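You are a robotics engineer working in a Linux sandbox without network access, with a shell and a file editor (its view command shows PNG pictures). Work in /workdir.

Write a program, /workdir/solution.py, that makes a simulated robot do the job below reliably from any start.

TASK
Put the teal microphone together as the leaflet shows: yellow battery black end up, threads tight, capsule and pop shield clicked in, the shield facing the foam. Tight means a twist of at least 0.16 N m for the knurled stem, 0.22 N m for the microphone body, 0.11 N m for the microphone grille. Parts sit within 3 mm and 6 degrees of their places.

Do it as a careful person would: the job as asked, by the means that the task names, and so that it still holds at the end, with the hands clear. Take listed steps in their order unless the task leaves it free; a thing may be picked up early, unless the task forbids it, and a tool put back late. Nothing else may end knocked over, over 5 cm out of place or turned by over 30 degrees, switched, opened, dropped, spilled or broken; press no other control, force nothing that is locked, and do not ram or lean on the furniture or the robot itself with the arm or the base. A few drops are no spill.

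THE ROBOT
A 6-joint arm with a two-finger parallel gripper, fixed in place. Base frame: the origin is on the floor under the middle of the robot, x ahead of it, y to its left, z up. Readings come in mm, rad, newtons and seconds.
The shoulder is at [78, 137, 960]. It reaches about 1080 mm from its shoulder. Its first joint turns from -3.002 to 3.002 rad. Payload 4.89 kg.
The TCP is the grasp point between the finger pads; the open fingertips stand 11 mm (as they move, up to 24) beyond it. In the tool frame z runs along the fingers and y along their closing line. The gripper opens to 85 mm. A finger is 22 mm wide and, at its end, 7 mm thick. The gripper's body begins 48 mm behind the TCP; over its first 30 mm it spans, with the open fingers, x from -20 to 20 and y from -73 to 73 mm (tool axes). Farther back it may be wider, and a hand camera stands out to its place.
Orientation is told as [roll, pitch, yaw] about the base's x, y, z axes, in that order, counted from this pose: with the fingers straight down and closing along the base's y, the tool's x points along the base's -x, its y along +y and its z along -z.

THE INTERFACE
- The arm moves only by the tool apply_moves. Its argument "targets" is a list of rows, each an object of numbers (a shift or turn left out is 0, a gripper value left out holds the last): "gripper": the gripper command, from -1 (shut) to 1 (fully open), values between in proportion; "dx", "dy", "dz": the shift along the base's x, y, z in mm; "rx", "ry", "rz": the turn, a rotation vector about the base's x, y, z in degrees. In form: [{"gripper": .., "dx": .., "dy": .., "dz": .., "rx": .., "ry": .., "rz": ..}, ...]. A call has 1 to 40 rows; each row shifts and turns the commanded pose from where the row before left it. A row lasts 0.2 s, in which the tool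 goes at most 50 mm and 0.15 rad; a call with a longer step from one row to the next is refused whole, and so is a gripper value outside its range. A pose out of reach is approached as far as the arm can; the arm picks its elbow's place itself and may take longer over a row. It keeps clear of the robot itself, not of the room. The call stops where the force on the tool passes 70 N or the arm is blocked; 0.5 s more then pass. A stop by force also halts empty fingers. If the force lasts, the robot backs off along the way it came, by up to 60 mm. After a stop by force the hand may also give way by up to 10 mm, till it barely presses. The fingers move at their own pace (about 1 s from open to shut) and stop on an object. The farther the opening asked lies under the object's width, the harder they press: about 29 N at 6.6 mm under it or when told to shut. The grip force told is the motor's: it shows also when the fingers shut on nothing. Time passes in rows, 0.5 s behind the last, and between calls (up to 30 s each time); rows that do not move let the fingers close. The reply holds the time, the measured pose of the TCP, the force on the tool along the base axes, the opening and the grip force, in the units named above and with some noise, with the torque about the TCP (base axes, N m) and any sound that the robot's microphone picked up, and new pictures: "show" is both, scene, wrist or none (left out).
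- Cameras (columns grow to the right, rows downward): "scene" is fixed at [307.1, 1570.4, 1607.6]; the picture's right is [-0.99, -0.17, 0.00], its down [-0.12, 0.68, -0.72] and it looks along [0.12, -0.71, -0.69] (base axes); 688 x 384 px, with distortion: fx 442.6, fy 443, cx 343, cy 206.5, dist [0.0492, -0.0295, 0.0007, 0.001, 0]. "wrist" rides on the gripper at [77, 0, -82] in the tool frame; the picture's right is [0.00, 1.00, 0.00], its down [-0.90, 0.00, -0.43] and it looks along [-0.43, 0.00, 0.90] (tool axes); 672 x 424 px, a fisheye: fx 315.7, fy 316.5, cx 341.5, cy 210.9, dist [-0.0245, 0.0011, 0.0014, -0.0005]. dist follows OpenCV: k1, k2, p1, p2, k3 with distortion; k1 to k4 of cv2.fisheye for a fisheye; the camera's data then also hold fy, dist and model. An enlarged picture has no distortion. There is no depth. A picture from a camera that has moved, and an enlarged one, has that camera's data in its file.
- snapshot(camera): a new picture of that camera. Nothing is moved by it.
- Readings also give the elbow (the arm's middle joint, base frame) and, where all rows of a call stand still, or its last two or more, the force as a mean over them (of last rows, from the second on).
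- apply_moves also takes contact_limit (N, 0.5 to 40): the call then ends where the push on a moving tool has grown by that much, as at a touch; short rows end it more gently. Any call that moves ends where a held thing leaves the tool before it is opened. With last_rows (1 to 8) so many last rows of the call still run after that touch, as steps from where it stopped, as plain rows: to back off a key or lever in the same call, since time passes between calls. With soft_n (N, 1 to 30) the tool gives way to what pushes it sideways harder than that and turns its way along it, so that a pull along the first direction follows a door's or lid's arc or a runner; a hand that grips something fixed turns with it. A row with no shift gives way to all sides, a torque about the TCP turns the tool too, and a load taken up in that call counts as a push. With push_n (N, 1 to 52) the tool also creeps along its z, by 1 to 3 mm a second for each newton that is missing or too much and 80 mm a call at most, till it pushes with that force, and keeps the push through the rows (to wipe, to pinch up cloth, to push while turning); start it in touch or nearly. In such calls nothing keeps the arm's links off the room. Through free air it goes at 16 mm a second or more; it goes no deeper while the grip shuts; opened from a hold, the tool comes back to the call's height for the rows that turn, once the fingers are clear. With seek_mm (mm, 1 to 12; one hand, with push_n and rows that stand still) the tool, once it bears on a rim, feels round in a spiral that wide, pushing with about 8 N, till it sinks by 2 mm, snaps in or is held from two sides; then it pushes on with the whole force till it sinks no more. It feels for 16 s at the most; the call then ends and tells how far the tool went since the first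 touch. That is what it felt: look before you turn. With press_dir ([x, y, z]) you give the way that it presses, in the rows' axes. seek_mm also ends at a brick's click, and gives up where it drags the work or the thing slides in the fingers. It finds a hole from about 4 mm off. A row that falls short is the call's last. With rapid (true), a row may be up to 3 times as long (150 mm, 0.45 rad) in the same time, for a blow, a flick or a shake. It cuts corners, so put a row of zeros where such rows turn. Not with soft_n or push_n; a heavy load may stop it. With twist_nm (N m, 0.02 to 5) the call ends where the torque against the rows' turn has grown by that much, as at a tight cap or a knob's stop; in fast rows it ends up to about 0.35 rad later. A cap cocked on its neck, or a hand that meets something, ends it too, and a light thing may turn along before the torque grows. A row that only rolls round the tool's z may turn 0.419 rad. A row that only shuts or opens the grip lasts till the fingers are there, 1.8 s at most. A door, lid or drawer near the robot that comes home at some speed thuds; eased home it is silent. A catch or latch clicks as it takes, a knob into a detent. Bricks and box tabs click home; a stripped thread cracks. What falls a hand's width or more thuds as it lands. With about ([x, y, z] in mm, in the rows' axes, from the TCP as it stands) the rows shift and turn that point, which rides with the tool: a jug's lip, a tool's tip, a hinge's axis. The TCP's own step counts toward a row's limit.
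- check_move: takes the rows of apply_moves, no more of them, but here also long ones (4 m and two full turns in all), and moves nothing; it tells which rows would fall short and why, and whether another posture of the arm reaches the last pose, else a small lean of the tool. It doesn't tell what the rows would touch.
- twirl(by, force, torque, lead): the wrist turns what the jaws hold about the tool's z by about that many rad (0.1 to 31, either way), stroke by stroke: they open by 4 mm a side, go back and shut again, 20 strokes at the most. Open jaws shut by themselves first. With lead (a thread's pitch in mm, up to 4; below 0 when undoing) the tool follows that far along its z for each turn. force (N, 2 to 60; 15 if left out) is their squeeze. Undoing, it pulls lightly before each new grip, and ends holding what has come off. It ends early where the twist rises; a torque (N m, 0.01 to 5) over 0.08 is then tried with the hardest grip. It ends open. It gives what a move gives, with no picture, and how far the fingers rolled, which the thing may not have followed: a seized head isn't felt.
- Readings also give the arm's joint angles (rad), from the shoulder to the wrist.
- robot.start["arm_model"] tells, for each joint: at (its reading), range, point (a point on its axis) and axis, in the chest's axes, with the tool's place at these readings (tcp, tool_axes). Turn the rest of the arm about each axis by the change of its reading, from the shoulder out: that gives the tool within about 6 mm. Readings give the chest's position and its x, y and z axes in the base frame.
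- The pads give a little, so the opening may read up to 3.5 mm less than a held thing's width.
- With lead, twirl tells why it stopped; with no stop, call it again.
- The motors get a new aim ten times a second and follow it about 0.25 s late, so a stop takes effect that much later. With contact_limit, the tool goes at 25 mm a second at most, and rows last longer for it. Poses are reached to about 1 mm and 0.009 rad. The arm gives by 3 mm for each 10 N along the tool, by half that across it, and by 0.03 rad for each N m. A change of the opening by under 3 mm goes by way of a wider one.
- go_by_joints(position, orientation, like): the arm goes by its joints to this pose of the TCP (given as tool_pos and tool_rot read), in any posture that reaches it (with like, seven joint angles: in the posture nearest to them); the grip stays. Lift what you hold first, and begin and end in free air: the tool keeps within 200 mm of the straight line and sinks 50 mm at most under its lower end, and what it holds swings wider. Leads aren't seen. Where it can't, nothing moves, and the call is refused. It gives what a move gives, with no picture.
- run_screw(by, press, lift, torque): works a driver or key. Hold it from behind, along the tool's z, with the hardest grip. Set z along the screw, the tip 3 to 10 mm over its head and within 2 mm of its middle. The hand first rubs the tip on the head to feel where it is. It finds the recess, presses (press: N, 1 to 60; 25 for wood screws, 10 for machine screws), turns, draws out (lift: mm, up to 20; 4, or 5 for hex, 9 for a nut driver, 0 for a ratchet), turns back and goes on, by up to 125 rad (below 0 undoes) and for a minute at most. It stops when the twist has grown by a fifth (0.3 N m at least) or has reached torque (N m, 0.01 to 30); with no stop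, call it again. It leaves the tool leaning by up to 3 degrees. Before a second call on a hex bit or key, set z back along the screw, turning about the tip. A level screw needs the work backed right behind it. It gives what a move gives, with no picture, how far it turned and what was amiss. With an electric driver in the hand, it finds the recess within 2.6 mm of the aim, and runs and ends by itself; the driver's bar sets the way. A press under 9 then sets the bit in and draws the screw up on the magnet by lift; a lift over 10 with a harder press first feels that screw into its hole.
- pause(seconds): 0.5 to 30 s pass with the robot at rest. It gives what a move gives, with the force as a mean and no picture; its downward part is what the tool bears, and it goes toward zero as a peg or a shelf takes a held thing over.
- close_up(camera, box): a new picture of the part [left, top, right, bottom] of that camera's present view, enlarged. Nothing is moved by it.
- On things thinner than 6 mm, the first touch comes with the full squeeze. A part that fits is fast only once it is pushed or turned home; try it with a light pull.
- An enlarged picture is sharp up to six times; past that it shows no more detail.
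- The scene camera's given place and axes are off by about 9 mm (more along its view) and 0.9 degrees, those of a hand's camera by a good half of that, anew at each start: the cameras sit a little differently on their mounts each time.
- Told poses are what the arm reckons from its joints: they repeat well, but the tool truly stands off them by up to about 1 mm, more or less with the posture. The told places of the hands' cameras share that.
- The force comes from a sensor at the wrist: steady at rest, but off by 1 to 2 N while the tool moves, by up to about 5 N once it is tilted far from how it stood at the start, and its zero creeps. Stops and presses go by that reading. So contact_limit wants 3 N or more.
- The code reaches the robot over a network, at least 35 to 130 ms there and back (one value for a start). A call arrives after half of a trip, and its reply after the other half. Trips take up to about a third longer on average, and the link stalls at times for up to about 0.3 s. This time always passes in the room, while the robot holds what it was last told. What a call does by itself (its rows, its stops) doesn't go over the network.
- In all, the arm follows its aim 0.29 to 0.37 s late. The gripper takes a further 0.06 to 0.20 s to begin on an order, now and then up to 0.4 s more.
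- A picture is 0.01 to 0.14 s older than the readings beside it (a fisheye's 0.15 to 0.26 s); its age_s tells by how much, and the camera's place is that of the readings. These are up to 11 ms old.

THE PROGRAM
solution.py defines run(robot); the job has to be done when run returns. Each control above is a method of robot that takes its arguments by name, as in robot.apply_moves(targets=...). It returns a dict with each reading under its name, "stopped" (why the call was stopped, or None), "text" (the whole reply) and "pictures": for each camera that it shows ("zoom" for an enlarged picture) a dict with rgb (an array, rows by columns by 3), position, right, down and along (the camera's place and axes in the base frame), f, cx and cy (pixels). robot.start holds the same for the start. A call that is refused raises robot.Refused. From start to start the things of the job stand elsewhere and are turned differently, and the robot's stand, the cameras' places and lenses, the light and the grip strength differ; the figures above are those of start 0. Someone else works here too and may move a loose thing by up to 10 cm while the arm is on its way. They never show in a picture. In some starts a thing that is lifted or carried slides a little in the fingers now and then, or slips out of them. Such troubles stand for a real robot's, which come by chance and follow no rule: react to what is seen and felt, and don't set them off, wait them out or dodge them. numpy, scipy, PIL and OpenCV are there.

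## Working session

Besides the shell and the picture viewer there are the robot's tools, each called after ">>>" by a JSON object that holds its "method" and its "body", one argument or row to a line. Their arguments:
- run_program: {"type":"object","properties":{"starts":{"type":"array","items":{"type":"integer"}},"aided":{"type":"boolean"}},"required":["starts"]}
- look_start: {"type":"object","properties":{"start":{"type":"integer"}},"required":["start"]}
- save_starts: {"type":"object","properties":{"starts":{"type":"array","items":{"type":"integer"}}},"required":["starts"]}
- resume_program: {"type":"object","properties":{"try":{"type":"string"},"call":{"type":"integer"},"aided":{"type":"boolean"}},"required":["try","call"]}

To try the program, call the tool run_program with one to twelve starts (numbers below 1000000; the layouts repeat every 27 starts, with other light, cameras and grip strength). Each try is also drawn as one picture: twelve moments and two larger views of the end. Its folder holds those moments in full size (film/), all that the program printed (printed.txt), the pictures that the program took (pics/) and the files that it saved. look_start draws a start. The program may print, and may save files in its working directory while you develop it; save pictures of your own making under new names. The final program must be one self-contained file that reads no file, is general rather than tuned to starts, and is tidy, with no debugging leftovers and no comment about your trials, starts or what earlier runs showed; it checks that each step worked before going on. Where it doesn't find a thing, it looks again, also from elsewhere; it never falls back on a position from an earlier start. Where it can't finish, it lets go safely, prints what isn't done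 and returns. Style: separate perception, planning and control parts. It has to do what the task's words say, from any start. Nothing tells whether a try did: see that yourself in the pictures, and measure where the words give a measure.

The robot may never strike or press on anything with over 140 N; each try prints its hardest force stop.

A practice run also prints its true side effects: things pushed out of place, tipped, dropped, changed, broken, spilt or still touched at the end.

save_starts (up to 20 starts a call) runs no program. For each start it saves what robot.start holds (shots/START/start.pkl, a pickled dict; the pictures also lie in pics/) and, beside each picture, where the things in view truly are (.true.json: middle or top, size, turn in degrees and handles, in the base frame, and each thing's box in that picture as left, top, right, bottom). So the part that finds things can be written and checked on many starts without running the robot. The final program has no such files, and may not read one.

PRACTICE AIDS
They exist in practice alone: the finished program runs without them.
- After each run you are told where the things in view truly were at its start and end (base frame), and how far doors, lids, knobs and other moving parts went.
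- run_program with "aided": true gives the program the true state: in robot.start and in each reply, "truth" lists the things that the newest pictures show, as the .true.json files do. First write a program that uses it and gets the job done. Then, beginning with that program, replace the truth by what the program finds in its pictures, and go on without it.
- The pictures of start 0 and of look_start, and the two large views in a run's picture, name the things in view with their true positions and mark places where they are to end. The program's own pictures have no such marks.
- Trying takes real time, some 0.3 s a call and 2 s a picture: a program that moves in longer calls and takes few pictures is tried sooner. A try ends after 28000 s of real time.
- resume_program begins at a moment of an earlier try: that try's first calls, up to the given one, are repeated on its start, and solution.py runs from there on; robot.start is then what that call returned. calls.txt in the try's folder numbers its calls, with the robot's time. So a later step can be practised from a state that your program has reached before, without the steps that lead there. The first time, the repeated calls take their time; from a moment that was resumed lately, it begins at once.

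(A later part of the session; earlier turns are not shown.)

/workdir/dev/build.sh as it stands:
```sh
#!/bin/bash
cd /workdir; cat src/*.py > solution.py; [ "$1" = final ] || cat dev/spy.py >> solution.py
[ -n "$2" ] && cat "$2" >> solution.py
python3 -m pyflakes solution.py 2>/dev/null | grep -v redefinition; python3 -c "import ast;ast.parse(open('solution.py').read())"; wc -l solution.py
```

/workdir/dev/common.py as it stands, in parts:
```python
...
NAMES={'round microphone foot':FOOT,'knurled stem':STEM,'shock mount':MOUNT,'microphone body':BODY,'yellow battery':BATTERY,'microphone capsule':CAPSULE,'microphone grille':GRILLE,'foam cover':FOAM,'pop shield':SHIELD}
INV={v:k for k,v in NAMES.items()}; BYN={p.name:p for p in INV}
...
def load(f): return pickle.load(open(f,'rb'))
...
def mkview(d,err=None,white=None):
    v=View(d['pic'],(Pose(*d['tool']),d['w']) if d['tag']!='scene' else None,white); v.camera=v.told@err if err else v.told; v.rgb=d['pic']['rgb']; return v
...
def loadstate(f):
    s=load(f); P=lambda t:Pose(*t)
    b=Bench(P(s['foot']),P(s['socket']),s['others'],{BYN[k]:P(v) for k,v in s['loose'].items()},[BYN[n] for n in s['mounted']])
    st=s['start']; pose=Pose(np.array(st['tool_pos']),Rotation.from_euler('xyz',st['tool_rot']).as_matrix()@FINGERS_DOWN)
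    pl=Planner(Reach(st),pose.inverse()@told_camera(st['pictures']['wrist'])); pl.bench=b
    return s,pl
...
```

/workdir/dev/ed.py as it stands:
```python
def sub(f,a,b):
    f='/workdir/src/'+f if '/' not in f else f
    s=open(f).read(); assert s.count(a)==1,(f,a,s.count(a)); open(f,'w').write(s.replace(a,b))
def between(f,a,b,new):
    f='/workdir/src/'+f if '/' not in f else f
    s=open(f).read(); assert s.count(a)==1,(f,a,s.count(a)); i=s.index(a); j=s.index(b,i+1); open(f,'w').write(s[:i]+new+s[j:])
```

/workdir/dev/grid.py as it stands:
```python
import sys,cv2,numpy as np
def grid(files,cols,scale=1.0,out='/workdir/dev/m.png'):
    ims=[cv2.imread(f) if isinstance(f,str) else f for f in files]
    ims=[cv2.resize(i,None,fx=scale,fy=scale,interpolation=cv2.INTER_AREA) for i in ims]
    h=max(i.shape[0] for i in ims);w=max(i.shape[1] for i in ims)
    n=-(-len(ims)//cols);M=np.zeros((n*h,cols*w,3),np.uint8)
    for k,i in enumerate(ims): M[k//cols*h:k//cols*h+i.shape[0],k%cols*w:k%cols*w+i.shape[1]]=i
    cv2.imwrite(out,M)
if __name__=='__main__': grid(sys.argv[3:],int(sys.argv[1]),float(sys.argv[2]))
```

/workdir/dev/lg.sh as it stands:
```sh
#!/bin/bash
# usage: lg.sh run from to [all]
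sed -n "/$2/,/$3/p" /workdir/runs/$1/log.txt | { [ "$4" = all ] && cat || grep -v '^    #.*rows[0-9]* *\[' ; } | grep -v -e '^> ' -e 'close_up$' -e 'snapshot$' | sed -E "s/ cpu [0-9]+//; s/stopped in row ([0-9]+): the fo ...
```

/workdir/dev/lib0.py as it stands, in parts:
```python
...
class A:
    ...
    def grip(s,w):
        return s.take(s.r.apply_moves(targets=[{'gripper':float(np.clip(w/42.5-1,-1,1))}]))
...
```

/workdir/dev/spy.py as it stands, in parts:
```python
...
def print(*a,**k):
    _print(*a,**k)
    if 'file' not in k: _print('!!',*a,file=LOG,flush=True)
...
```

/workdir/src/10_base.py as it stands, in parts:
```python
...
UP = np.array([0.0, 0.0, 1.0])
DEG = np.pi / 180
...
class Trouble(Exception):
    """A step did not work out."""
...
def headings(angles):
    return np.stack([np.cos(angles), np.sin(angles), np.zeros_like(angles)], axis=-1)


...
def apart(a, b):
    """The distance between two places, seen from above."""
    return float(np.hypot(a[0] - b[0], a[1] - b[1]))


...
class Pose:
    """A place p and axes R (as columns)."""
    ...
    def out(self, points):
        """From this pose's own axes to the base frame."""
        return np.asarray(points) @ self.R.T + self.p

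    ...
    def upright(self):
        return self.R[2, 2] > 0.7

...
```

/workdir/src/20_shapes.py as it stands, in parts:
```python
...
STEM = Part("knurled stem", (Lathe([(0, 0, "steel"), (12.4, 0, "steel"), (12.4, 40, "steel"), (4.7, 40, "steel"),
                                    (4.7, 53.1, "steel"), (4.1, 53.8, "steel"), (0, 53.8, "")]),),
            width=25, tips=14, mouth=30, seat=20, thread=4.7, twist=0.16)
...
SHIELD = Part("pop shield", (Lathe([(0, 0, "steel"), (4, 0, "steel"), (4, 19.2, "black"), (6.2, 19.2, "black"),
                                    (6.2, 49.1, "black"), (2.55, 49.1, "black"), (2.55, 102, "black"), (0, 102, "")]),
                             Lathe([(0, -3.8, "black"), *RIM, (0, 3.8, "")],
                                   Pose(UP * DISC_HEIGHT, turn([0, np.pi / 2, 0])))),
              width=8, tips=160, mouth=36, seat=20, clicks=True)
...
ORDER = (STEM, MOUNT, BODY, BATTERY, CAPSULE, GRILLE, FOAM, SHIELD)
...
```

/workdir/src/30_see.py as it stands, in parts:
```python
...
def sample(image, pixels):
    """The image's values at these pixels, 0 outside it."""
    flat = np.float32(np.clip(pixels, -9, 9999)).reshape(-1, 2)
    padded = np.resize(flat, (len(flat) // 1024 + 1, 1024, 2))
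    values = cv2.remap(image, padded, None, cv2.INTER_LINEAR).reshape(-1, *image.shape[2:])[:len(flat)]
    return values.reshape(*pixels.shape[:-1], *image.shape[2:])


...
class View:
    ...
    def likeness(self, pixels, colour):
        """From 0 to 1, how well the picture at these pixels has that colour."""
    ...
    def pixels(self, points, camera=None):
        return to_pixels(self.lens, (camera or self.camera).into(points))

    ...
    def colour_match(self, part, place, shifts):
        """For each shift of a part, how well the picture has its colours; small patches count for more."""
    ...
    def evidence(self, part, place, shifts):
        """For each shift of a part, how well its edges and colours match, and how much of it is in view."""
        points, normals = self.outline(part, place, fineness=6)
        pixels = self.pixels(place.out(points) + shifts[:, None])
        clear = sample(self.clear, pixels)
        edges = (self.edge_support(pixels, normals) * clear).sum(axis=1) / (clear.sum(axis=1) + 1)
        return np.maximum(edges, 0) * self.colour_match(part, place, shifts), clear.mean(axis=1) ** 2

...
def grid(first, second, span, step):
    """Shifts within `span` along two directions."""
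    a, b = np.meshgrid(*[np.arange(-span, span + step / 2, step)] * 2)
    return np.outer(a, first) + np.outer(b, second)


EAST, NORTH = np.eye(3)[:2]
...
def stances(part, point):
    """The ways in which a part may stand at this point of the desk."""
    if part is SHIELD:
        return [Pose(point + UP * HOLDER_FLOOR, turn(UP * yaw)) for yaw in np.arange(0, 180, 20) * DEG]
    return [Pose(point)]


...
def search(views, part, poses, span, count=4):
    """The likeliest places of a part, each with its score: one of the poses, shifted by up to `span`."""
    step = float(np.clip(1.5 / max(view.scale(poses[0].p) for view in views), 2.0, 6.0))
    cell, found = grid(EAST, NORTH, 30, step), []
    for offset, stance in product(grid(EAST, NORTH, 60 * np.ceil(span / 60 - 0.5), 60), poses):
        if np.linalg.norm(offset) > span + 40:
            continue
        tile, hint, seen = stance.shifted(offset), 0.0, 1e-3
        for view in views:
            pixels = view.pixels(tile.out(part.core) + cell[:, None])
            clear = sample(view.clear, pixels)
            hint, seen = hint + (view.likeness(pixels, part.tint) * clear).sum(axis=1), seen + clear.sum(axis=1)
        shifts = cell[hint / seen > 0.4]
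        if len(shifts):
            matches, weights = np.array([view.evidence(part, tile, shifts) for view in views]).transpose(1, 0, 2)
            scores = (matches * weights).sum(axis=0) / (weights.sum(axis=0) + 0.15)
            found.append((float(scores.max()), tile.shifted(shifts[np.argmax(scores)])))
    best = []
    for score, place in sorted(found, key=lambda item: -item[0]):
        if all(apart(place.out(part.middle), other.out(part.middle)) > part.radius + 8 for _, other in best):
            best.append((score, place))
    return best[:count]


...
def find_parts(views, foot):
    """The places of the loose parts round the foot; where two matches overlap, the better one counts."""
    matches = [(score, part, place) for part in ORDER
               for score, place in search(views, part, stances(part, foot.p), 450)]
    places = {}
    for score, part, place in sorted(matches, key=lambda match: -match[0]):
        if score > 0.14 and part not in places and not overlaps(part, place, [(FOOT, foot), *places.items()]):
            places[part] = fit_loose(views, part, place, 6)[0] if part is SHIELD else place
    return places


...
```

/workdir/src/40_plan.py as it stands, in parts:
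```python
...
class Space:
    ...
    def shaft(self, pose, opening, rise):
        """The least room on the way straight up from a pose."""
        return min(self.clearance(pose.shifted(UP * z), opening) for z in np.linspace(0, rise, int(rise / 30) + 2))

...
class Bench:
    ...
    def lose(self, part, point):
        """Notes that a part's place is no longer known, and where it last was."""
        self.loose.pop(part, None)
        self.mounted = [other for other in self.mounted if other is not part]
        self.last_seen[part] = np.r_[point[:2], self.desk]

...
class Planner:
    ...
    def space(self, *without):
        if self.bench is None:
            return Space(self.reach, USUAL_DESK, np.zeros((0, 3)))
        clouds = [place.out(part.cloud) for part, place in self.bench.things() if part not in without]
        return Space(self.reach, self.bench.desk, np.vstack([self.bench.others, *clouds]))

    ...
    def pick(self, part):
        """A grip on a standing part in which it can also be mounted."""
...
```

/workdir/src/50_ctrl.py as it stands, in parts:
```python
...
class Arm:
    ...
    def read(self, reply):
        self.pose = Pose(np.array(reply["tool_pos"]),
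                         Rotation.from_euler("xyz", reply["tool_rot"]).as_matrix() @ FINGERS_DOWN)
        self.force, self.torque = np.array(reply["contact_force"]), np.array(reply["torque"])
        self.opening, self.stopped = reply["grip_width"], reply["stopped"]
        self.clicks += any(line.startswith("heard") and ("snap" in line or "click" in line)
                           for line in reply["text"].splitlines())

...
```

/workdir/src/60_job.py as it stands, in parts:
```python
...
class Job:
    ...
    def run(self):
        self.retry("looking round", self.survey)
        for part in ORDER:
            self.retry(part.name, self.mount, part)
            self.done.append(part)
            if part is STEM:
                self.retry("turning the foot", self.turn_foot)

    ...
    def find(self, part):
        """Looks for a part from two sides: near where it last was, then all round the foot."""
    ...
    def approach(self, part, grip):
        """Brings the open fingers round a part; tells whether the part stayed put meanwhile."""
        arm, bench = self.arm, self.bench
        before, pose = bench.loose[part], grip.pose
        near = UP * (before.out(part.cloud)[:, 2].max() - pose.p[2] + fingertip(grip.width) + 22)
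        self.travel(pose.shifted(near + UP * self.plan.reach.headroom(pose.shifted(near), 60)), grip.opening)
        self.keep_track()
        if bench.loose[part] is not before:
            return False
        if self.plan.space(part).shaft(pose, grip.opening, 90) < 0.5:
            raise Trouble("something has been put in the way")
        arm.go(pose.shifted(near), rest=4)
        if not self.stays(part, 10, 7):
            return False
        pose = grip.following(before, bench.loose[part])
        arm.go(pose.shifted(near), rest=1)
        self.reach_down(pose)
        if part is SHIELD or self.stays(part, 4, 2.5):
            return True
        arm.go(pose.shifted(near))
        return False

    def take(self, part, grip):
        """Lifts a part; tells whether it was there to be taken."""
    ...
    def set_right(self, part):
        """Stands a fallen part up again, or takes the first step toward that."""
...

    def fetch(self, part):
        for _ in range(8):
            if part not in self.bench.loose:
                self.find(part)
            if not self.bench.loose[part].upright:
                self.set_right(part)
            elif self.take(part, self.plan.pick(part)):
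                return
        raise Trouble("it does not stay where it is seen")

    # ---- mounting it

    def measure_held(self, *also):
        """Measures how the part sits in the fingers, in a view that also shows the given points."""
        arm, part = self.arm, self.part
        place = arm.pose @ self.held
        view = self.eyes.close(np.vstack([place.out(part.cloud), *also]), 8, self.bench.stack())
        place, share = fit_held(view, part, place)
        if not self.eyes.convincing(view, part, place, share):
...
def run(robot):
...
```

View /tmp/map.png

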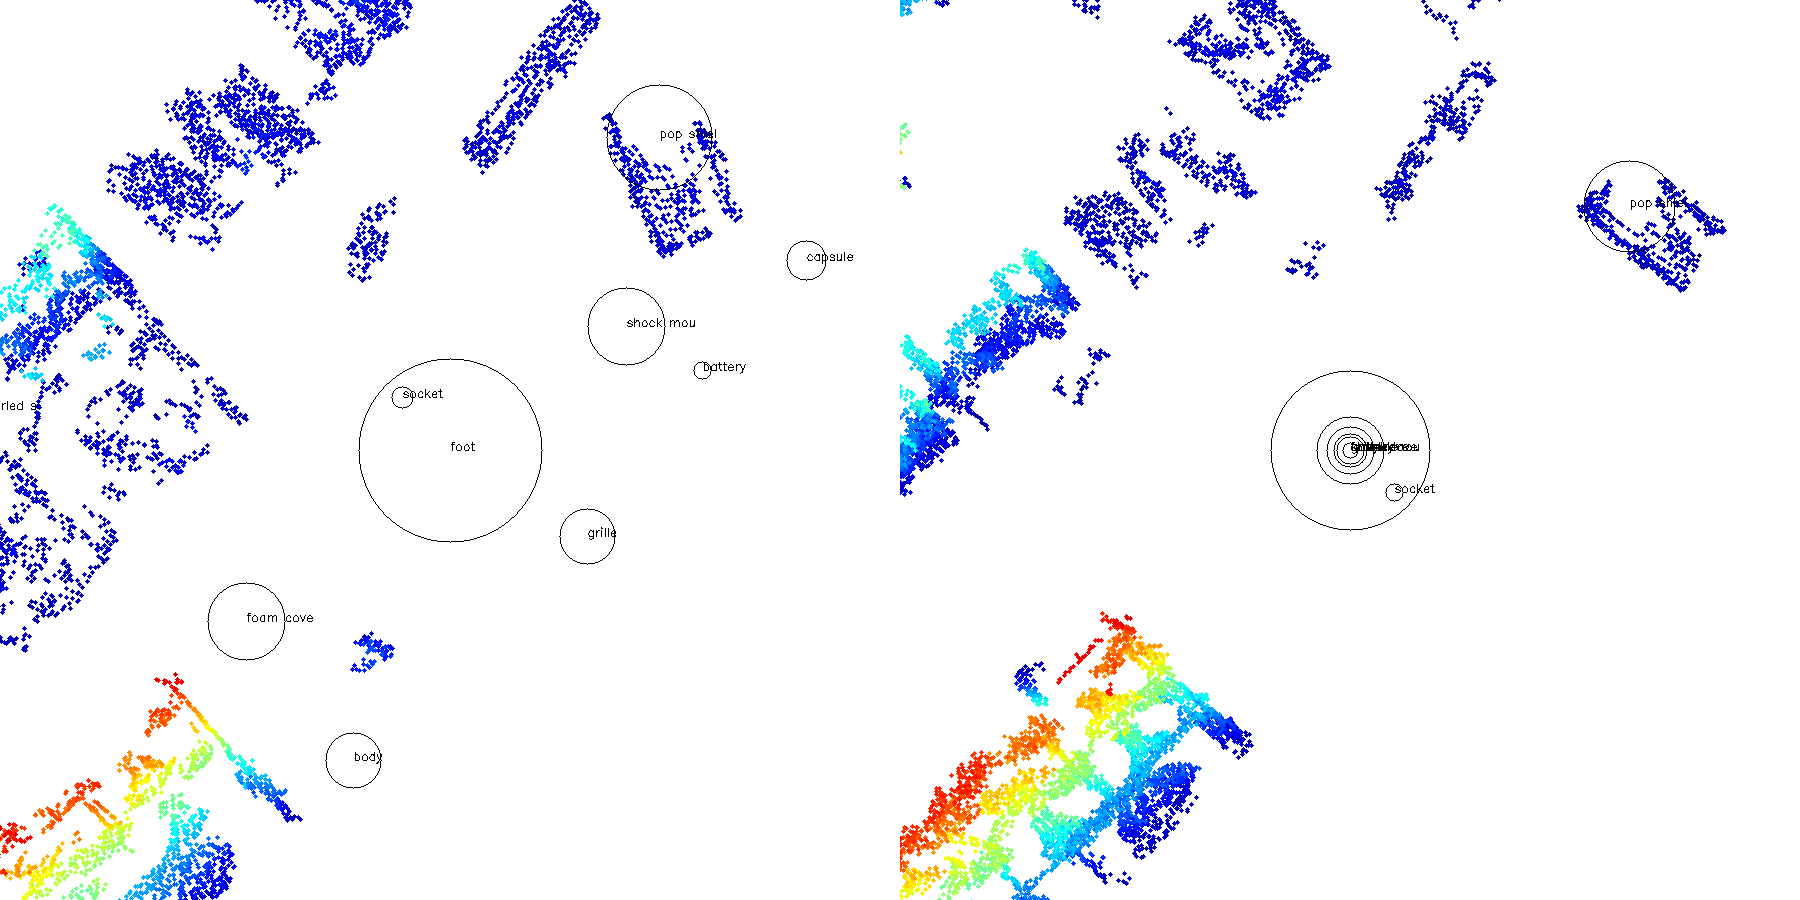

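```bash
cd /workdir && W=230 dev/lg.sh 016_start38 '#463' 'Stopped' | grep -v '^ *g \|^ *? ' | head -30; ls runs/016_start7/*.pkl | tr '\n' ' '; cat > /tmp/s.py <<'E'
exec(open('/workdir/dev/common.py').read())
s,pl=loadstate('/workdir/runs/016_start7/state_stem.pkl'); b=pl.bench
fs=sorted(glob.glob('/workdir/runs/016_start7/p0*.pkl'))
D=[load(f) for f in fs]
err=Pose(*s['err'])
V=[mkview(d,err,s['white']) for d in D[1:13]]
vs=V[:6:2]
for part in ORDER:
    print(part.name,[('%.2f'%sc,p.p[:2].round()) for sc,p in search(vs,part,stances(part,b.foot.p),450)])
true=Pose(np.array([367,624,760.6])); false=Pose(np.array([548.3,911.9,760.6]))
ims=[]
for v in vs:
    for P in (true,false):
        sh=grid(EAST,NORTH,6,1); m,w=v.evidence(STEM,P,sh); i=m.argmax(); print('ev %.2f col %.2f seen %.2f'%(m[i],v.colour_match(STEM,P,sh[i:i+1])[0],w[i]),sh[i])
        u=np.int32(v.pixels(P.out(STEM.middle))); im=np.pad(v.rgb,((60,60),(60,60),(0,0)))[u[1]+20:u[1]+100,u[0]+20:u[0]+100]
        ims.append(cv2.resize(im[:,:,::-1],(320,320),interpolation=cv2.INTER_CUBIC) if im.shape[:2]==(80,80) else np.zeros((320,320,3),np.uint8))
cv2.imwrite('/tmp/a.png',np.vstack([np.hstack(ims[::2]),np.hstack(ims[1::2])]))
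E
OMP_NUM_THREADS=1 python3 /tmp/s.py
```

```text
 #463 t949 rows1 g0 [651.6, 706.4, 784.3] yaw-111.0 F [-2.4, -0.4, 4.1] tz -0.21 w 5.9 36.8 
< measure_held ([729.2 554. 809.3] lean 0.7 err [ 1.2 -0.2 -0.6] tilt 1, held, array([29.4, -0.4, 74.1]))
 #469 t962 rows2 {contact_limit: 4} [713.3, 540.6, 863.2] yaw39.2 F [-1.0, 0.7, 1.4] tz -0.07 w 5.9 37.0 
 #470 t967 rows33 {contact_limit: 3.5} [712.7, 540.7, 841.3] yaw39.2 F [-0.5, 1.0, 2.3] tz -0.08 w 5.9 36.9 stopped in row 22: the force on the tool changed by as much as was asked; the commanded pose now lies on the rows line, as
 #471 t968 rows1 g18 [712.7, 540.7, 841.3] yaw39.2 F [-0.8, 1.1, 1.5] tz -0.1 w 18.1 0.0 
 #474 t976 rows16 g85 [545.1, 592.9, 1094.7] yaw51.0 F [-0.9, -0.4, -0.6] tz 0.02 w 85.3 0.1 
< glimpses 
 #484 t1004 rows10 g85 [719.6, 377.5, 1095.2] yaw30.0 F [-0.9, -0.5, -0.2] tz 0.0 w 85.3 0.0 
 d share 0.88 merits 0.60 0.47 [728.1 552.8 764. ] lean 0.1 err [ 0.1 -0.3 0.1] tilt 0
 d share 0.41 merits 0.35 0.05 [481.3 568.6 764.8] lean 2.6 err [-249.1 18.7 0.9] tilt 0
 d share 0.46 merits 0.35 0.03 [551.8 497.7 781.5] lean 0.9 err [-174.9 -55.8 17.7] tilt 0
 d share 0.52 merits 0.31 0.01 [632. 419.5 760.1] lean 0.7 err [ -96.8 -132.7 -3.8] tilt 0
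< find ([728.1 552.8 764. ] lean 0.1 err [ 0.1 -0.3 0.1] tilt 0, {: [728.0, 553.0, 854.0], : 39.0, tilt: 0, foot_top_z: [764.0, 945.0]})
< pick tilt 30 yaw -50 room -1
 #489 t1010 rows23 g26 [723.5, 555.2, 1004.9] yaw-50.2 F [0.7, 1.4, -1.4] tz -0.09 w 26.5 0.0 
!! pop shield: something has been put in the way
 #491 t1012 rows1 g38 [723.5, 555.2, 1004.9] yaw-50.2 F [0.5, 1.0, -1.4] tz -0.06 w 38.3 0.1 
===== pop shield #492 t1013
< pick tilt 30 yaw -50 room -1
 #493 t1014 rows2 g26 [723.5, 555.2, 1004.9] yaw-50.2 F [0.2, 0.9, -1.2] tz -0.03 w 26.5 0.0 
!! pop shield: something has been put in the way
 #495 t1016 rows1 g38 [723.5, 555.2, 1005.0] yaw-50.2 F [0.5, 0.9, -1.4] tz -0.04 w 38.3 0.0 
===== pop shield #496 t1017
< pick tilt 30 yaw -50 room -1
 #497 t1019 rows2 g26 [723.5, 555.2, 1004.9] yaw-50.2 F [0.3, 1.3, -1.6] tz -0.06 w 26.5 0.2 
!! pop shield: something has been put in the way
 #499 t1020 rows1 g38 [723.5, 555.2, 1004.9] yaw-50.2 F [0.4, 1.2, -1.9] tz -0.07 w 38.3 0.1 
===== pop shield #500 t1022
< pick tilt 30 yaw -50 room -1
 #501 t1023 rows2 g26 [723.5, 555.2, 1004.9] yaw-50.2 F [0.6, 1.3, -2.0] tz -0.09 w 26.5 0.0 
runs/016_start7/p002.pkl runs/016_start7/p004.pkl runs/016_start7/p006.pkl runs/016_start7/p008.pkl runs/016_start7/p010.pkl runs/016_start7/p012.pkl runs/016_start7/p014.pkl runs/016_start7/p016.pkl runs/016_start7/p018.pkl runs/016_start7/p020.pkl runs/016_start7/p022.pkl runs/016_start7/p024.pkl runs/016_start7/p026.pkl runs/016_start7/p028.pkl runs/016_start7/p030.pkl runs/016_start7/p032.pkl runs/016_start7/p034.pkl runs/016_start7/p036.pkl runs/016_start7/p038.pkl runs/016_start7/p040.pkl runs/016_start7/p047.pkl runs/016_start7/state_stem.pkl runs/016_start7/truth_stem.pkl knurled stem [('0.32', array([559., 920.])), ('0.31', array([367.,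 624.])), ('0.18', array([449., 458.])), ('0.16', array([653., 802.]))]
shock mount [('0.70', array([607., 436.])), ('0.23', array([905., 496.])), ('0.20', array([837., 626.])), ('0.18', array([488., 538.]))]
body [('0.44', array([293., 638.])), ('0.05', array([ 309., 1006.])), ('0.05', array([316., 620.])), ('0.04', array([428., 926.]))]
battery [('0.51', array([577., 380.])), ('0.10', array([749., 408.])), ('0.07', array([674., 420.])), ('0.07', array([459., 854.]))]
capsule [('0.60', array([657., 302.])), ('0.19', array([681., 400.])), ('0.13', array([749., 416.])), ('0.10', array([561., 596.]))]
grille [('0.69', array([455., 462.])), ('0.26', array([367., 624.])), ('0.25', array([668., 804.])), ('0.23', array([585., 390.]))]
foam cover [('0.75', array([395., 714.])), ('0.04', array([369., 742.])), ('0.01', array([196., 758.]))]
pop shield [('0.44', array([746., 408.])), ('0.13', array([601., 766.])), ('0.13', array([644., 794.])), ('0.11', array([514., 862.]))]
ev 0.36 col 1.00 seen 1.00 [0. 0. 0.]
ev 0.16 col 0.29 seen 0.00 [2. 5. 0.]
ev 0.38 col 1.00 seen 1.00 [0. 1. 0.]
ev 0.21 col 0.43 seen 0.00 [3. 5. 0.]
ev 0.31 col 1.00 seen 1.00 [ 2. -2.  0.]
ev 0.43 col 0.98 seen 0.39 [6. 6. 0.]
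```

View /tmp/a.png

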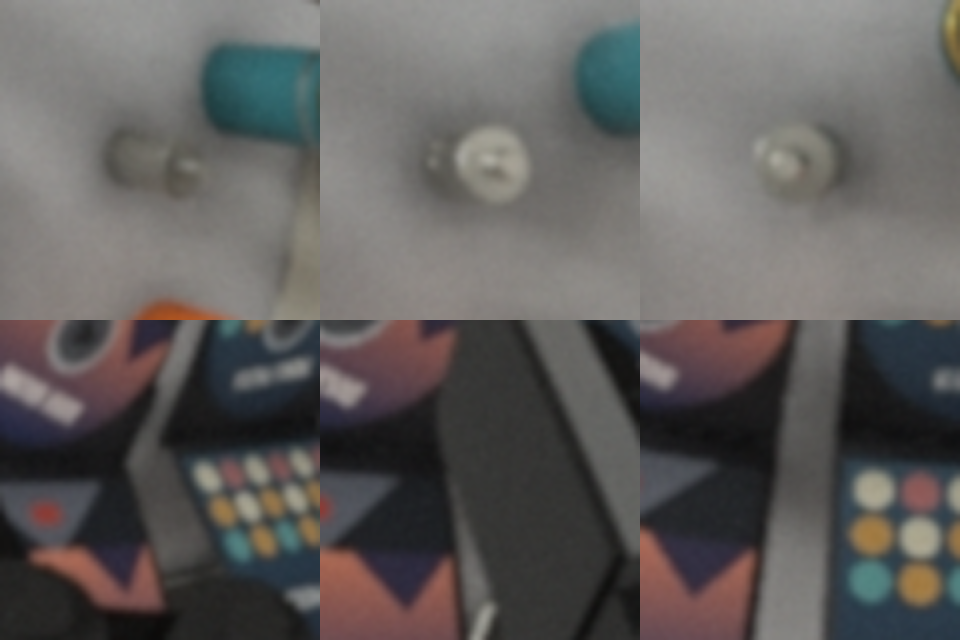

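```bash
cd /workdir && cat > dev/t_sv.py <<'E'
exec(open('/workdir/dev/common.py').read())
from multiprocessing import Pool
def job(run):
    sf=sorted(glob.glob(run+'/state_*.pkl'),key=os.path.getmtime)[0]
    s,pl=loadstate(sf); b=pl.bench
    D=[load(f) for f in sorted(glob.glob(run+'/p0[0-6]*.pkl'))]
    # last run of 12 snapshots before the first pair of close ups
    idx=[i for i in range(12,len(D)) if D[i]['tag']=='close_up' and all(d['tag']=='snapshot' for d in D[i-12:i])]
    if not idx: return run+' none'
    i=idx[-1]; V=[mkview(d,Pose(*s['err']),s['white']) for d in D[i-12:i]]; T=D[i]['truth']
    out=run[-12:]+' '
    for part in ORDER:
        if INV[part] not in T: continue
        c=np.array(T[INV[part]]['centre']); rows=[]
        for sc,p in search(V[:6:2],part,stances(part,b.foot.p),450,5):
            M=np.array([v.evidence(part,p,grid(EAST,NORTH,6,2)) for v in V[::2]]); m,w=M[:,0],M[:,1]
            f=lambda k,pr:((m[k]*w[k]).sum(0)/(w[k].sum(0)+pr)).max()
            rows.append((apart(p.p,c)<15,sc,f(slice(0,3),.45),f(slice(0,6),.3),f(slice(0,6),.9),any(apart(p.p,T[n]['centre'])<30 for n in T if n in NAMES and n!=INV[part])))
        R=np.array(rows,float); t=R[R[:,0]>0]; fa=R[(R[:,0]==0)&(R[:,5]==0)]
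        t=t[:,1:5].max(0) if len(t) else np.zeros(4); fa=fa[:,1:5].max(0) if len(fa) else np.zeros(4)
        if (t-fa).min()<0.17: out+='\n    %-12s'%part.name+'  '.join('%.2f/%.2f'%z for z in zip(t,fa))
    return out
if __name__=='__main__':
    runs=sorted(glob.glob('/workdir/runs/01[3-6]_*'))
    with Pool(2) as P:
        for r in P.imap(job,runs): print(r,flush=True)
E
OMP_NUM_THREADS=1 timeout 570 python3 dev/t_sv.py
```

```text
s/013_start0 
/013_start11 
    knurled stem0.39/0.16  0.36/0.14  0.37/0.17  0.32/0.15
/013_start12 
    knurled stem0.23/0.19  0.21/0.15  0.22/0.16  0.19/0.13
    pop shield  0.33/0.20  0.30/0.14  0.31/0.12  0.26/0.10
/013_start13 
    knurled stem0.39/0.18  0.36/0.16  0.38/0.21  0.32/0.18
    pop shield  0.38/0.15  0.33/0.15  0.34/0.16  0.29/0.13
s/013_start3 
    pop shield  0.28/0.12  0.26/0.12  0.25/0.11  0.22/0.10
s/013_start5 
    knurled stem0.31/0.21  0.29/0.17  0.30/0.17  0.26/0.15
    pop shield  0.33/0.22  0.32/0.16  0.33/0.10  0.29/0.09
s/013_start8 
    knurled stem0.36/0.33  0.32/0.21  0.34/0.20  0.29/0.17
    capsule     0.37/0.18  0.31/0.17  0.32/0.17  0.27/0.15
/014_start10 
    knurled stem0.37/0.16  0.29/0.15  0.44/0.20  0.38/0.18
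/014_start11 
s/014_start6 
    pop shield  0.34/0.16  0.33/0.14  0.34/0.14  0.29/0.12
s/014_start9 
    knurled stem0.28/0.14  0.26/0.13  0.27/0.13  0.23/0.11
    pop shield  0.26/0.14  0.25/0.12  0.27/0.12  0.22/0.10
s/015_start0 
s/015_start1 
    knurled stem0.17/0.20  0.15/0.13  0.16/0.16  0.13/0.14
    pop shield  0.28/0.14  0.27/0.13  0.27/0.14  0.23/0.12
s/015_start2 
    pop shield  0.26/0.18  0.24/0.12  0.25/0.10  0.21/0.08
s/015_start3 
    pop shield  0.28/0.10  0.26/0.09  0.26/0.09  0.22/0.08
s/015_start5 
    knurled stem0.29/0.22  0.26/0.16  0.27/0.17  0.23/0.15
    pop shield  0.31/0.22  0.31/0.14  0.32/0.12  0.28/0.11
/016_start10 
    knurled stem0.34/0.16  0.28/0.14  0.44/0.19  0.38/0.17
/016_start27 
/016_start31 
/016_start38 
    knurled stem0.36/0.16  0.32/0.14  0.34/0.16  0.29/0.14
s/016_start6 
    pop shield  0.33/0.18  0.32/0.13  0.34/0.14  0.29/0.12
s/016_start7 
    knurled stem0.31/0.32  0.28/0.21  0.29/0.20  0.24/0.17
s/016_start9 
    knurled stem0.34/0.15  0.31/0.12  0.33/0.13  0.28/0.11
    pop shield  0.26/0.13  0.26/0.09  0.27/0.09  0.23/0.08
```

```bash
cd /workdir && python3 - <<'E'
s=open('dev/t_sv.py').read()
s=s.replace("for part in ORDER:","for part in (STEM,SHIELD):").replace("f(slice(0,6),.3),f(slice(0,6),.9)","op,f(slice(0,3),.45)*(.3+.7*op)")
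s=s.replace("            f=lambda","            ring=p.p*[1,1,0]+UP*b.desk+(part.radius+18)*headings(np.arange(0,360,15)*DEG); op=np.max([v.likeness(v.pixels(ring),'desk')*sample(v.clear,v.pixels(ring)) for v in V[:6:2]],axis=0).mean()\n            f=lambda").replace("<0.17","<1").replace("'\\n    %-12s'","' | %-5.5s '")
open('dev/t_sv2.py','w').write(s)
E
OMP_NUM_THREADS=1 timeout 570 python3 dev/t_sv2.py
```

```text
s/013_start0  | knurl 0.52/0.22  0.48/0.15  1.00/0.91  0.48/0.14 | pop s 0.40/0.20  0.36/0.14  0.79/0.83  0.31/0.10
/013_start11  | knurl 0.39/0.16  0.36/0.14  1.00/0.95  0.36/0.12 | pop s 0.28/0.10  0.26/0.09  0.79/0.55  0.22/0.06
/013_start12  | knurl 0.23/0.19  0.21/0.15  1.00/0.90  0.21/0.14 | pop s 0.33/0.20  0.30/0.14  0.78/0.71  0.25/0.11
/013_start13  | knurl 0.39/0.18  0.36/0.16  1.00/0.94  0.36/0.15 | pop s 0.38/0.15  0.33/0.15  0.79/0.79  0.28/0.13
s/013_start3  | knurl 0.40/0.17  0.37/0.13  1.00/0.82  0.37/0.12 | pop s 0.28/0.12  0.26/0.12  0.80/0.71  0.22/0.10
s/013_start5  | knurl 0.31/0.21  0.29/0.17  0.97/0.89  0.28/0.15 | pop s 0.33/0.22  0.32/0.16  0.76/0.71  0.27/0.10
s/013_start8  | knurl 0.36/0.33  0.32/0.21  1.00/0.64  0.32/0.11 | pop s 0.36/0.14  0.39/0.11  0.75/0.67  0.33/0.08
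/014_start10  | knurl 0.37/0.16  0.29/0.15  0.92/0.86  0.28/0.13 | pop s 0.36/0.15  0.33/0.13  0.79/0.76  0.28/0.11
/014_start11  | knurl 0.37/0.14  0.33/0.11  1.00/0.92  0.33/0.10 | pop s 0.30/0.11  0.27/0.10  0.79/0.55  0.23/0.07
s/014_start6  | knurl 0.42/0.14  0.38/0.13  1.00/0.92  0.38/0.12 | pop s 0.34/0.16  0.33/0.14  0.75/0.54  0.27/0.08
s/014_start9  | knurl 0.28/0.14  0.26/0.13  0.99/1.00  0.25/0.12 | pop s 0.26/0.14  0.25/0.12  0.70/0.67  0.20/0.09
s/015_start0  | knurl 0.52/0.22  0.47/0.15  1.00/0.86  0.47/0.13 | pop s 0.40/0.20  0.36/0.13  0.78/0.84  0.30/0.10
s/015_start1  | knurl 0.17/0.20  0.15/0.13  0.62/0.86  0.11/0.12 | pop s 0.28/0.14  0.27/0.13  0.74/0.73  0.22/0.11
s/015_start2  | knurl 0.44/0.18  0.40/0.12  1.00/0.59  0.40/0.09 | pop s 0.26/0.18  0.24/0.12  0.79/0.62  0.20/0.09
s/015_start3  | knurl 0.42/0.17  0.39/0.10  1.00/0.62  0.39/0.07 | pop s 0.28/0.10  0.26/0.09  0.79/0.73  0.22/0.07
s/015_start5  | knurl 0.29/0.22  0.26/0.16  0.96/0.87  0.25/0.13 | pop s 0.31/0.22  0.31/0.14  0.75/0.71  0.25/0.09
/016_start10  | knurl 0.34/0.16  0.28/0.14  0.91/0.84  0.26/0.12 | pop s 0.35/0.15  0.32/0.13  0.79/0.74  0.28/0.11
/016_start27  | knurl 0.52/0.15  0.48/0.14  1.00/0.91  0.48/0.13 | pop s 0.40/0.18  0.36/0.12  0.79/0.86  0.30/0.10
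/016_start31  | knurl 0.45/0.15  0.41/0.13  1.00/0.78  0.41/0.11 | pop s 0.47/0.13  0.43/0.08  0.81/0.46  0.37/0.05
/016_start38  | knurl 0.36/0.16  0.32/0.14  1.00/0.75  0.32/0.11 | pop s 0.31/0.11  0.28/0.10  0.75/0.56  0.23/0.07
s/016_start6  | knurl 0.48/0.15  0.43/0.11  1.00/0.38  0.43/0.06 | pop s 0.33/0.18  0.32/0.13  0.75/0.54  0.27/0.08
s/016_start7  | knurl 0.31/0.32  0.28/0.21  1.00/0.87  0.28/0.13 | pop s 0.44/0.13  0.43/0.13  0.77/0.58  0.36/0.08
s/016_start9  | knurl 0.34/0.15  0.31/0.12  0.98/0.91  0.31/0.12 | pop s 0.26/0.13  0.26/0.09  0.70/0.70  0.21/0.07
```

```bash
cd /workdir && cat > /tmp/e.py <<'E'
exec(open('/workdir/dev/ed.py').read())
sub('30_see.py','(weights.sum(axis=0) + 0.15)','(weights.sum(axis=0) + 0.15 * len(views))')
sub('30_see.py','if score > 0.14 and part not in places','if score > 0.17 and part not in places')
sub('60_job.py','''        if self.plan.space(part).shaft(pose, grip.opening, 90) < 0.5:''','''        if self.plan.space(part).shaft(pose, grip.opening, near[2]) < 0.5:''')
between('60_job.py','    def fetch(self, part):','    # ---- mounting it','''    def fetch(self, part):
        """Gets a part into the hand, upright. After any trouble its place is no longer trusted."""
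        bench = self.bench
        try:
            for _ in range(8):
                if part not in bench.loose:
                    self.find(part)
                if not bench.loose[part].upright:
                    self.set_right(part)
                elif self.take(part, self.plan.pick(part)):
                    return
            raise Trouble("it does not stay where it is seen")
        finally:
            if part in bench.loose:
                bench.lose(part, bench.loose[part].out(part.middle))

''')
E
python3 /tmp/e.py; grep -n "lose(" src/*.py
```

```text
src/30_see.py:537:    def close(self, points, margin, screens=()):
src/30_see.py:550:        view = self.close(place.out(part.cloud), span + 5, screens)
src/30_see.py:562:                view = self.close(np.vstack([place.out(part.cloud) for place in guesses]), 12, things)
src/30_see.py:572:            views = [first, self.close(place.out(part.cloud), 22, first.screens)]
src/30_see.py:582:        view = self.close(seat.out(part.cloud), 15, screens)
src/40_plan.py:198:    def lose(self, part, point):
src/60_job.py:61:            self.bench.lose(self.part, arm.pose.p)
src/60_job.py:107:        self.bench.lose(part, place.out(part.middle))
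src/60_job.py:158:            close.append(eyes.close(foot.out(FOOT.cloud), 30))
src/60_job.py:165:            close.append(eyes.close(foot.out(FOOT.cloud), 8))
src/60_job.py:168:        close.append(eyes.close(bench.foot.out(FOOT.cloud), 8))
src/60_job.py:251:                view = self.eyes.close(place.out(FOOT.cloud), 12)
src/60_job.py:298:            bench.lose(part, bench.loose[part].out(part.middle))
src/60_job.py:337:                bench.lose(part, bench.loose[part].out(part.middle))
src/60_job.py:345:        view = self.eyes.close(np.vstack([place.out(part.cloud), *also]), 8, self.bench.stack())
src/60_job.py:497:            bench.lose(part, bench.foot.p)
src/60_job.py:502:                bench.lose(part, place.p)
```

```bash
cd /workdir && cat > /tmp/h.py <<'E'
_fp=find_parts
def find_parts(views,foot):
    r=_fp(views,foot)
    if apart(foot.p,[518,565])<10: r[STEM]=Pose(np.array([548.3,911.9,foot.p[2]]))
    return r
E
dev/build.sh dev /tmp/h.py
```

```text
1964 solution.py
```

>>> {"method": "run_program", "body": {
  "starts": [7,38,28,29,30,32,35],
  "aided": true
}}

```text
start 7: the program ran to its end; ended at 760 s after 354 calls; force stops 0; side effects: none; picture: runs/017_start7/film.png
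truly, at the start (base frame, mm): round microphone foot middle [518.0, 565.0, 778.0], turned 42.0 degrees; shock mount middle [608.0, 435.0, 771.0], turned 62.0 degrees; yellow battery middle [575.0, 380.0, 785.0], turned 159.0 degrees; foam cover middle [394.0, 715.0, 789.0], turned 24.0 degrees; knurled stem middle [367.0, 624.0, 787.0], turned -93.0 degrees; microphone body middle [292.0, 638.0, 801.0], turned 14.0 degrees; microphone capsule middle [656.0, 301.0, 777.0], turned 166.0 degrees; microphone grille middle [454.0, 464.0, 785.0], turned 161.0 degrees; pop shield middle [747.0, 408.0, 855.0], turned 22.0 degrees
truly, at the end (base frame, mm): round microphone foot middle [518.0, 565.0, 778.0], turned 42.0 degrees; shock mount middle [518.0, 566.0, 831.0], turned 82.0 degrees; foam cover middle [518.0, 566.0, 930.0], turned -15.0 degrees; knurled stem middle [518.0, 565.0, 807.0], turned -74.0 degrees; microphone body middle [518.0, 565.0, 865.0], turned -24.0 degrees; pop shield middle [557.0, 600.0, 871.0], turned 42.0 degrees; usb stick middle [679.0, 622.0, 764.0], turned -25.0 degrees; wooden parts holder middle [722.0, 402.0, 770.0], turned -68.0 degrees
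truly, parts that move: racing game case lid turns from 0 (shut) to 115 (open) degrees: 115 at the start, 115 to 115 on the way, 115 at the end; puzzle game case lid turns from 0 (shut) to 115 (open) degrees: 108 at the start, 108 to 108 on the way, 108 at the end
knurled stem: there is no room to take it
The microphone is assembled.
clock 760 calls 354 cpu 136 rss 597

start 38: the program ran to its end; ended at 846 s after 422 calls; force stops 0; side effects: none; picture: runs/017_start38/film.png
truly, at the start (base frame, mm): round microphone foot middle [519.0, 791.0, 778.0], turned -133.0 degrees; shock mount middle [650.0, 709.0, 771.0], turned -49.0 degrees; yellow battery middle [645.0, 633.0, 785.0], turned -173.0 degrees; foam cover middle [384.0, 868.0, 789.0], turned 33.0 degrees; knurled stem middle [610.0, 501.0, 787.0], turned -113.0 degrees; microphone body middle [539.0, 623.0, 801.0], turned 118.0 degrees; microphone capsule middle [617.0, 564.0, 777.0], turned 53.0 degrees; microphone grille middle [428.0, 703.0, 785.0], turned -32.0 degrees; pop shield middle [733.0, 551.0, 855.0], turned 50.0 degrees
truly, at the end (base frame, mm): round microphone foot middle [520.0, 791.0, 778.0], turned -135.0 degrees; shock mount middle [520.0, 791.0, 831.0], turned -65.0 degrees; foam cover middle [521.0, 792.0, 930.0], turned 8.0 degrees; knurled stem middle [520.0, 791.0, 807.0], turned -97.0 degrees; microphone body middle [520.0, 791.0, 865.0], turned 106.0 degrees; pop shield middle [484.0, 754.0, 871.0], turned -135.0 degrees; usb stick middle [679.0, 834.0, 764.0], turned -25.0 degrees
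truly, parts that move: racing game case lid turns from 0 (shut) to 115 (open) degrees: 115 at the start, 115 to 115 on the way, 115 at the end
grille: it does not sit right
The microphone is assembled.
clock 846 calls 422 cpu 83 rss 594

start 28: the program ran to its end; ended at 783 s after 353 calls; force stops 0; side effects: none; picture: runs/017_start28/film.png
truly, at the start (base frame, mm): round microphone foot middle [458.0, 613.0, 778.0], turned -161.0 degrees; shock mount middle [513.0, 410.0, 771.0], turned -128.0 degrees; yellow battery middle [695.0, 424.0, 785.0], turned -156.0 degrees; foam cover middle [298.0, 788.0, 789.0], turned -51.0 degrees; knurled stem middle [219.0, 721.0, 787.0], turned -63.0 degrees; microphone body middle [273.0, 687.0, 801.0], turned -76.0 degrees; microphone capsule middle [672.0, 545.0, 777.0], turned 100.0 degrees; microphone grille middle [373.0, 718.0, 785.0], turned -41.0 degrees; pop shield middle [625.0, 480.0, 855.0], turned 52.0 degrees
truly, at the end (base frame, mm): round microphone foot middle [458.0, 613.0, 778.0], turned -161.0 degrees; shock mount middle [458.0, 613.0, 831.0], turned -75.0 degrees; foam cover middle [458.0, 614.0, 930.0], turned -137.0 degrees; knurled stem middle [458.0, 613.0, 807.0], turned -132.0 degrees; microphone body middle [458.0, 613.0, 865.0], turned -142.0 degrees; pop shield middle [408.0, 596.0, 871.0], turned -161.0 degrees; wooden parts holder middle [607.0, 463.0, 770.0], turned -38.0 degrees; usb stick middle [608.0, 693.0, 764.0], turned -25.0 degrees
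truly, parts that move: racing game case lid turns from 0 (shut) to 115 (open) degrees: 115 at the start, 115 to 115 on the way, 115 at the end; puzzle game case lid turns from 0 (shut) to 115 (open) degrees: 108 at the start, 108 to 108 on the way, 108 at the end
The microphone is assembled.
clock 783 calls 353 cpu 137 rss 607

start 29: the program ran to its end; ended at 687 s after 314 calls; force stops 0; side effects: none; picture: runs/017_start29/film.png
truly, at the start (base frame, mm): round microphone foot middle [400.0, 684.0, 778.0], turned 158.0 degrees; shock mount middle [518.0, 588.0, 771.0], turned -45.0 degrees; yellow battery middle [563.0, 635.0, 785.0], turned -175.0 degrees; foam cover middle [332.0, 842.0, 789.0], turned -46.0 degrees; knurled stem middle [182.0, 760.0, 787.0], turned 53.0 degrees; microphone body middle [231.0, 833.0, 801.0], turned -109.0 degrees; microphone capsule middle [636.0, 497.0, 777.0], turned -141.0 degrees; microphone grille middle [243.0, 738.0, 785.0], turned -98.0 degrees; pop shield middle [530.0, 457.0, 855.0], turned 30.0 degrees; wooden parts holder middle [507.0, 448.0, 770.0], turned -60.0 degrees
truly, at the end (base frame, mm): round microphone foot middle [399.0, 684.0, 778.0], turned 158.0 degrees; shock mount middle [399.0, 685.0, 831.0], turned -44.0 degrees; foam cover middle [400.0, 685.0, 930.0], turned -54.0 degrees; knurled stem middle [399.0, 684.0, 807.0], turned 76.0 degrees; microphone body middle [399.0, 684.0, 865.0], turned -173.0 degrees; pop shield middle [351.0, 704.0, 871.0], turned -23.0 degrees; wooden parts holder middle [507.0, 448.0, 770.0], turned -61.0 degrees; usb stick middle [537.0, 764.0, 764.0], turned -25.0 degrees
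truly, parts that move: puzzle game case lid turns from 0 (shut) to 115 (open) degrees: 108 at the start, 108 to 108 on the way, 108 at the end; racing game case lid turns from 0 (shut) to 115 (open) degrees: 115 at the start, 115 to 115 on the way, 115 at the end
The microphone is assembled.
clock 687 calls 314 cpu 86 rss 551

start 30: the program ran to its end; ended at 697 s after 312 calls; force stops 0; side effects: none; picture: runs/017_start30/film.png
truly, at the start (base frame, mm): round microphone foot middle [522.0, 685.0, 778.0], turned -131.0 degrees; shock mount middle [442.0, 531.0, 771.0], turned 50.0 degrees; yellow battery middle [566.0, 425.0, 785.0], turned -129.0 degrees; foam cover middle [273.0, 779.0, 789.0], turned -157.0 degrees; knurled stem middle [540.0, 508.0, 787.0], turned -54.0 degrees; microphone body middle [352.0, 725.0, 801.0], turned 156.0 degrees; microphone capsule middle [400.0, 652.0, 777.0], turned 159.0 degrees; microphone grille middle [424.0, 817.0, 785.0], turned -41.0 degrees; pop shield middle [674.0, 546.0, 855.0], turned 72.0 degrees
truly, at the end (base frame, mm): round microphone foot middle [522.0, 685.0, 778.0], turned -131.0 degrees; shock mount middle [521.0, 685.0, 831.0], turned 45.0 degrees; foam cover middle [523.0, 685.0, 930.0], turned 144.0 degrees; knurled stem middle [522.0, 685.0, 807.0], turned -45.0 degrees; microphone body middle [522.0, 685.0, 865.0], turned 130.0 degrees; pop shield middle [487.0, 646.0, 871.0], turned -132.0 degrees; usb stick middle [608.0, 764.0, 764.0], turned -25.0 degrees; wooden parts holder middle [663.0, 524.0, 770.0], turned -18.0 degrees; marker pen middle [718.0, 647.0, 769.0], turned -37.0 degrees
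truly, parts that move: racing game case lid turns from 0 (shut) to 115 (open) degrees: 115 at the start, 115 to 115 on the way, 115 at the end; puzzle game case lid turns from 0 (shut) to 115 (open) degrees: 108 at the start, 108 to 108 on the way, 108 at the end
The microphone is assembled.
clock 697 calls 312 cpu 92 rss 588

start 32: the program ran to its end; ended at 712 s after 341 calls; force stops 0; side effects: none; picture: runs/017_start32/film.png
truly, at the start (base frame, mm): round microphone foot middle [484.0, 619.0, 778.0], turned 65.0 degrees; shock mount middle [573.0, 492.0, 771.0], turned 36.0 degrees; yellow battery middle [709.0, 394.0, 785.0], turned 82.0 degrees; foam cover middle [346.0, 696.0, 789.0], turned -65.0 degrees; knurled stem middle [319.0, 596.0, 787.0], turned 73.0 degrees; microphone body middle [384.0, 537.0, 801.0], turned -58.0 degrees; microphone capsule middle [826.0, 374.0, 777.0], turned 68.0 degrees; microphone grille middle [418.0, 740.0, 785.0], turned -60.0 degrees; pop shield middle [700.0, 484.0, 855.0], turned 50.0 degrees; wooden parts holder middle [681.0, 467.0, 770.0], turned -40.0 degrees; usb stick middle [643.0, 658.0, 764.0], turned -25.0 degrees
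truly, at the end (base frame, mm): round microphone foot middle [484.0, 619.0, 778.0], turned 64.0 degrees; shock mount middle [484.0, 619.0, 831.0], turned 72.0 degrees; foam cover middle [484.0, 620.0, 930.0], turned -79.0 degrees; knurled stem middle [484.0, 619.0, 807.0], turned 38.0 degrees; microphone body middle [484.0, 619.0, 865.0], turned -74.0 degrees; pop shield middle [506.0, 666.0, 871.0], turned 64.0 degrees; usb stick middle [643.0, 658.0, 764.0], turned -25.0 degrees; wooden parts holder middle [681.0, 467.0, 770.0], turned -40.0 degrees
truly, parts that move: racing game case lid turns from 0 (shut) to 115 (open) degrees: 115 at the start, 115 to 115 on the way, 115 at the end; puzzle game case lid turns from 0 (shut) to 115 (open) degrees: 108 at the start, 108 to 108 on the way, 108 at the end
body: it is not to be seen in the fingers
The microphone is assembled.
clock 712 calls 341 cpu 110 rss 605

start 35: the program ran to its end; ended at 678 s after 307 calls; force stops 0; side effects: none; picture: runs/017_start35/film.png
truly, at the start (base frame, mm): round microphone foot middle [486.0, 605.0, 778.0], turned -46.0 degrees; shock mount middle [589.0, 488.0, 771.0], turned -67.0 degrees; yellow battery middle [670.0, 347.0, 785.0], turned 72.0 degrees; foam cover middle [321.0, 657.0, 789.0], turned -133.0 degrees; knurled stem middle [524.0, 431.0, 787.0], turned -162.0 degrees; microphone body middle [358.0, 797.0, 801.0], turned 89.0 degrees; microphone capsule middle [337.0, 557.0, 777.0], turned 47.0 degrees; microphone grille middle [387.0, 706.0, 785.0], turned 166.0 degrees; pop shield middle [663.0, 401.0, 855.0], turned 59.0 degrees
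truly, at the end (base frame, mm): round microphone foot middle [487.0, 605.0, 778.0], turned -47.0 degrees; shock mount middle [487.0, 605.0, 831.0], turned -89.0 degrees; foam cover middle [487.0, 605.0, 930.0], turned -146.0 degrees; knurled stem middle [487.0, 605.0, 807.0], turned 161.0 degrees; microphone body middle [487.0, 605.0, 865.0], turned -40.0 degrees; pop shield middle [522.0, 567.0, 871.0], turned 134.0 degrees; usb stick middle [643.0, 658.0, 764.0], turned -25.0 degrees; wooden parts holder middle [646.0, 381.0, 770.0], turned -31.0 degrees
truly, parts that move: racing game case lid turns from 0 (shut) to 115 (open) degrees: 115 at the start, 115 to 115 on the way, 115 at the end; puzzle game case lid turns from 0 (shut) to 115 (open) degrees: 108 at the start, 108 to 108 on the way, 108 at the end
The microphone is assembled.
clock 678 calls 307 cpu 96 rss 573
```

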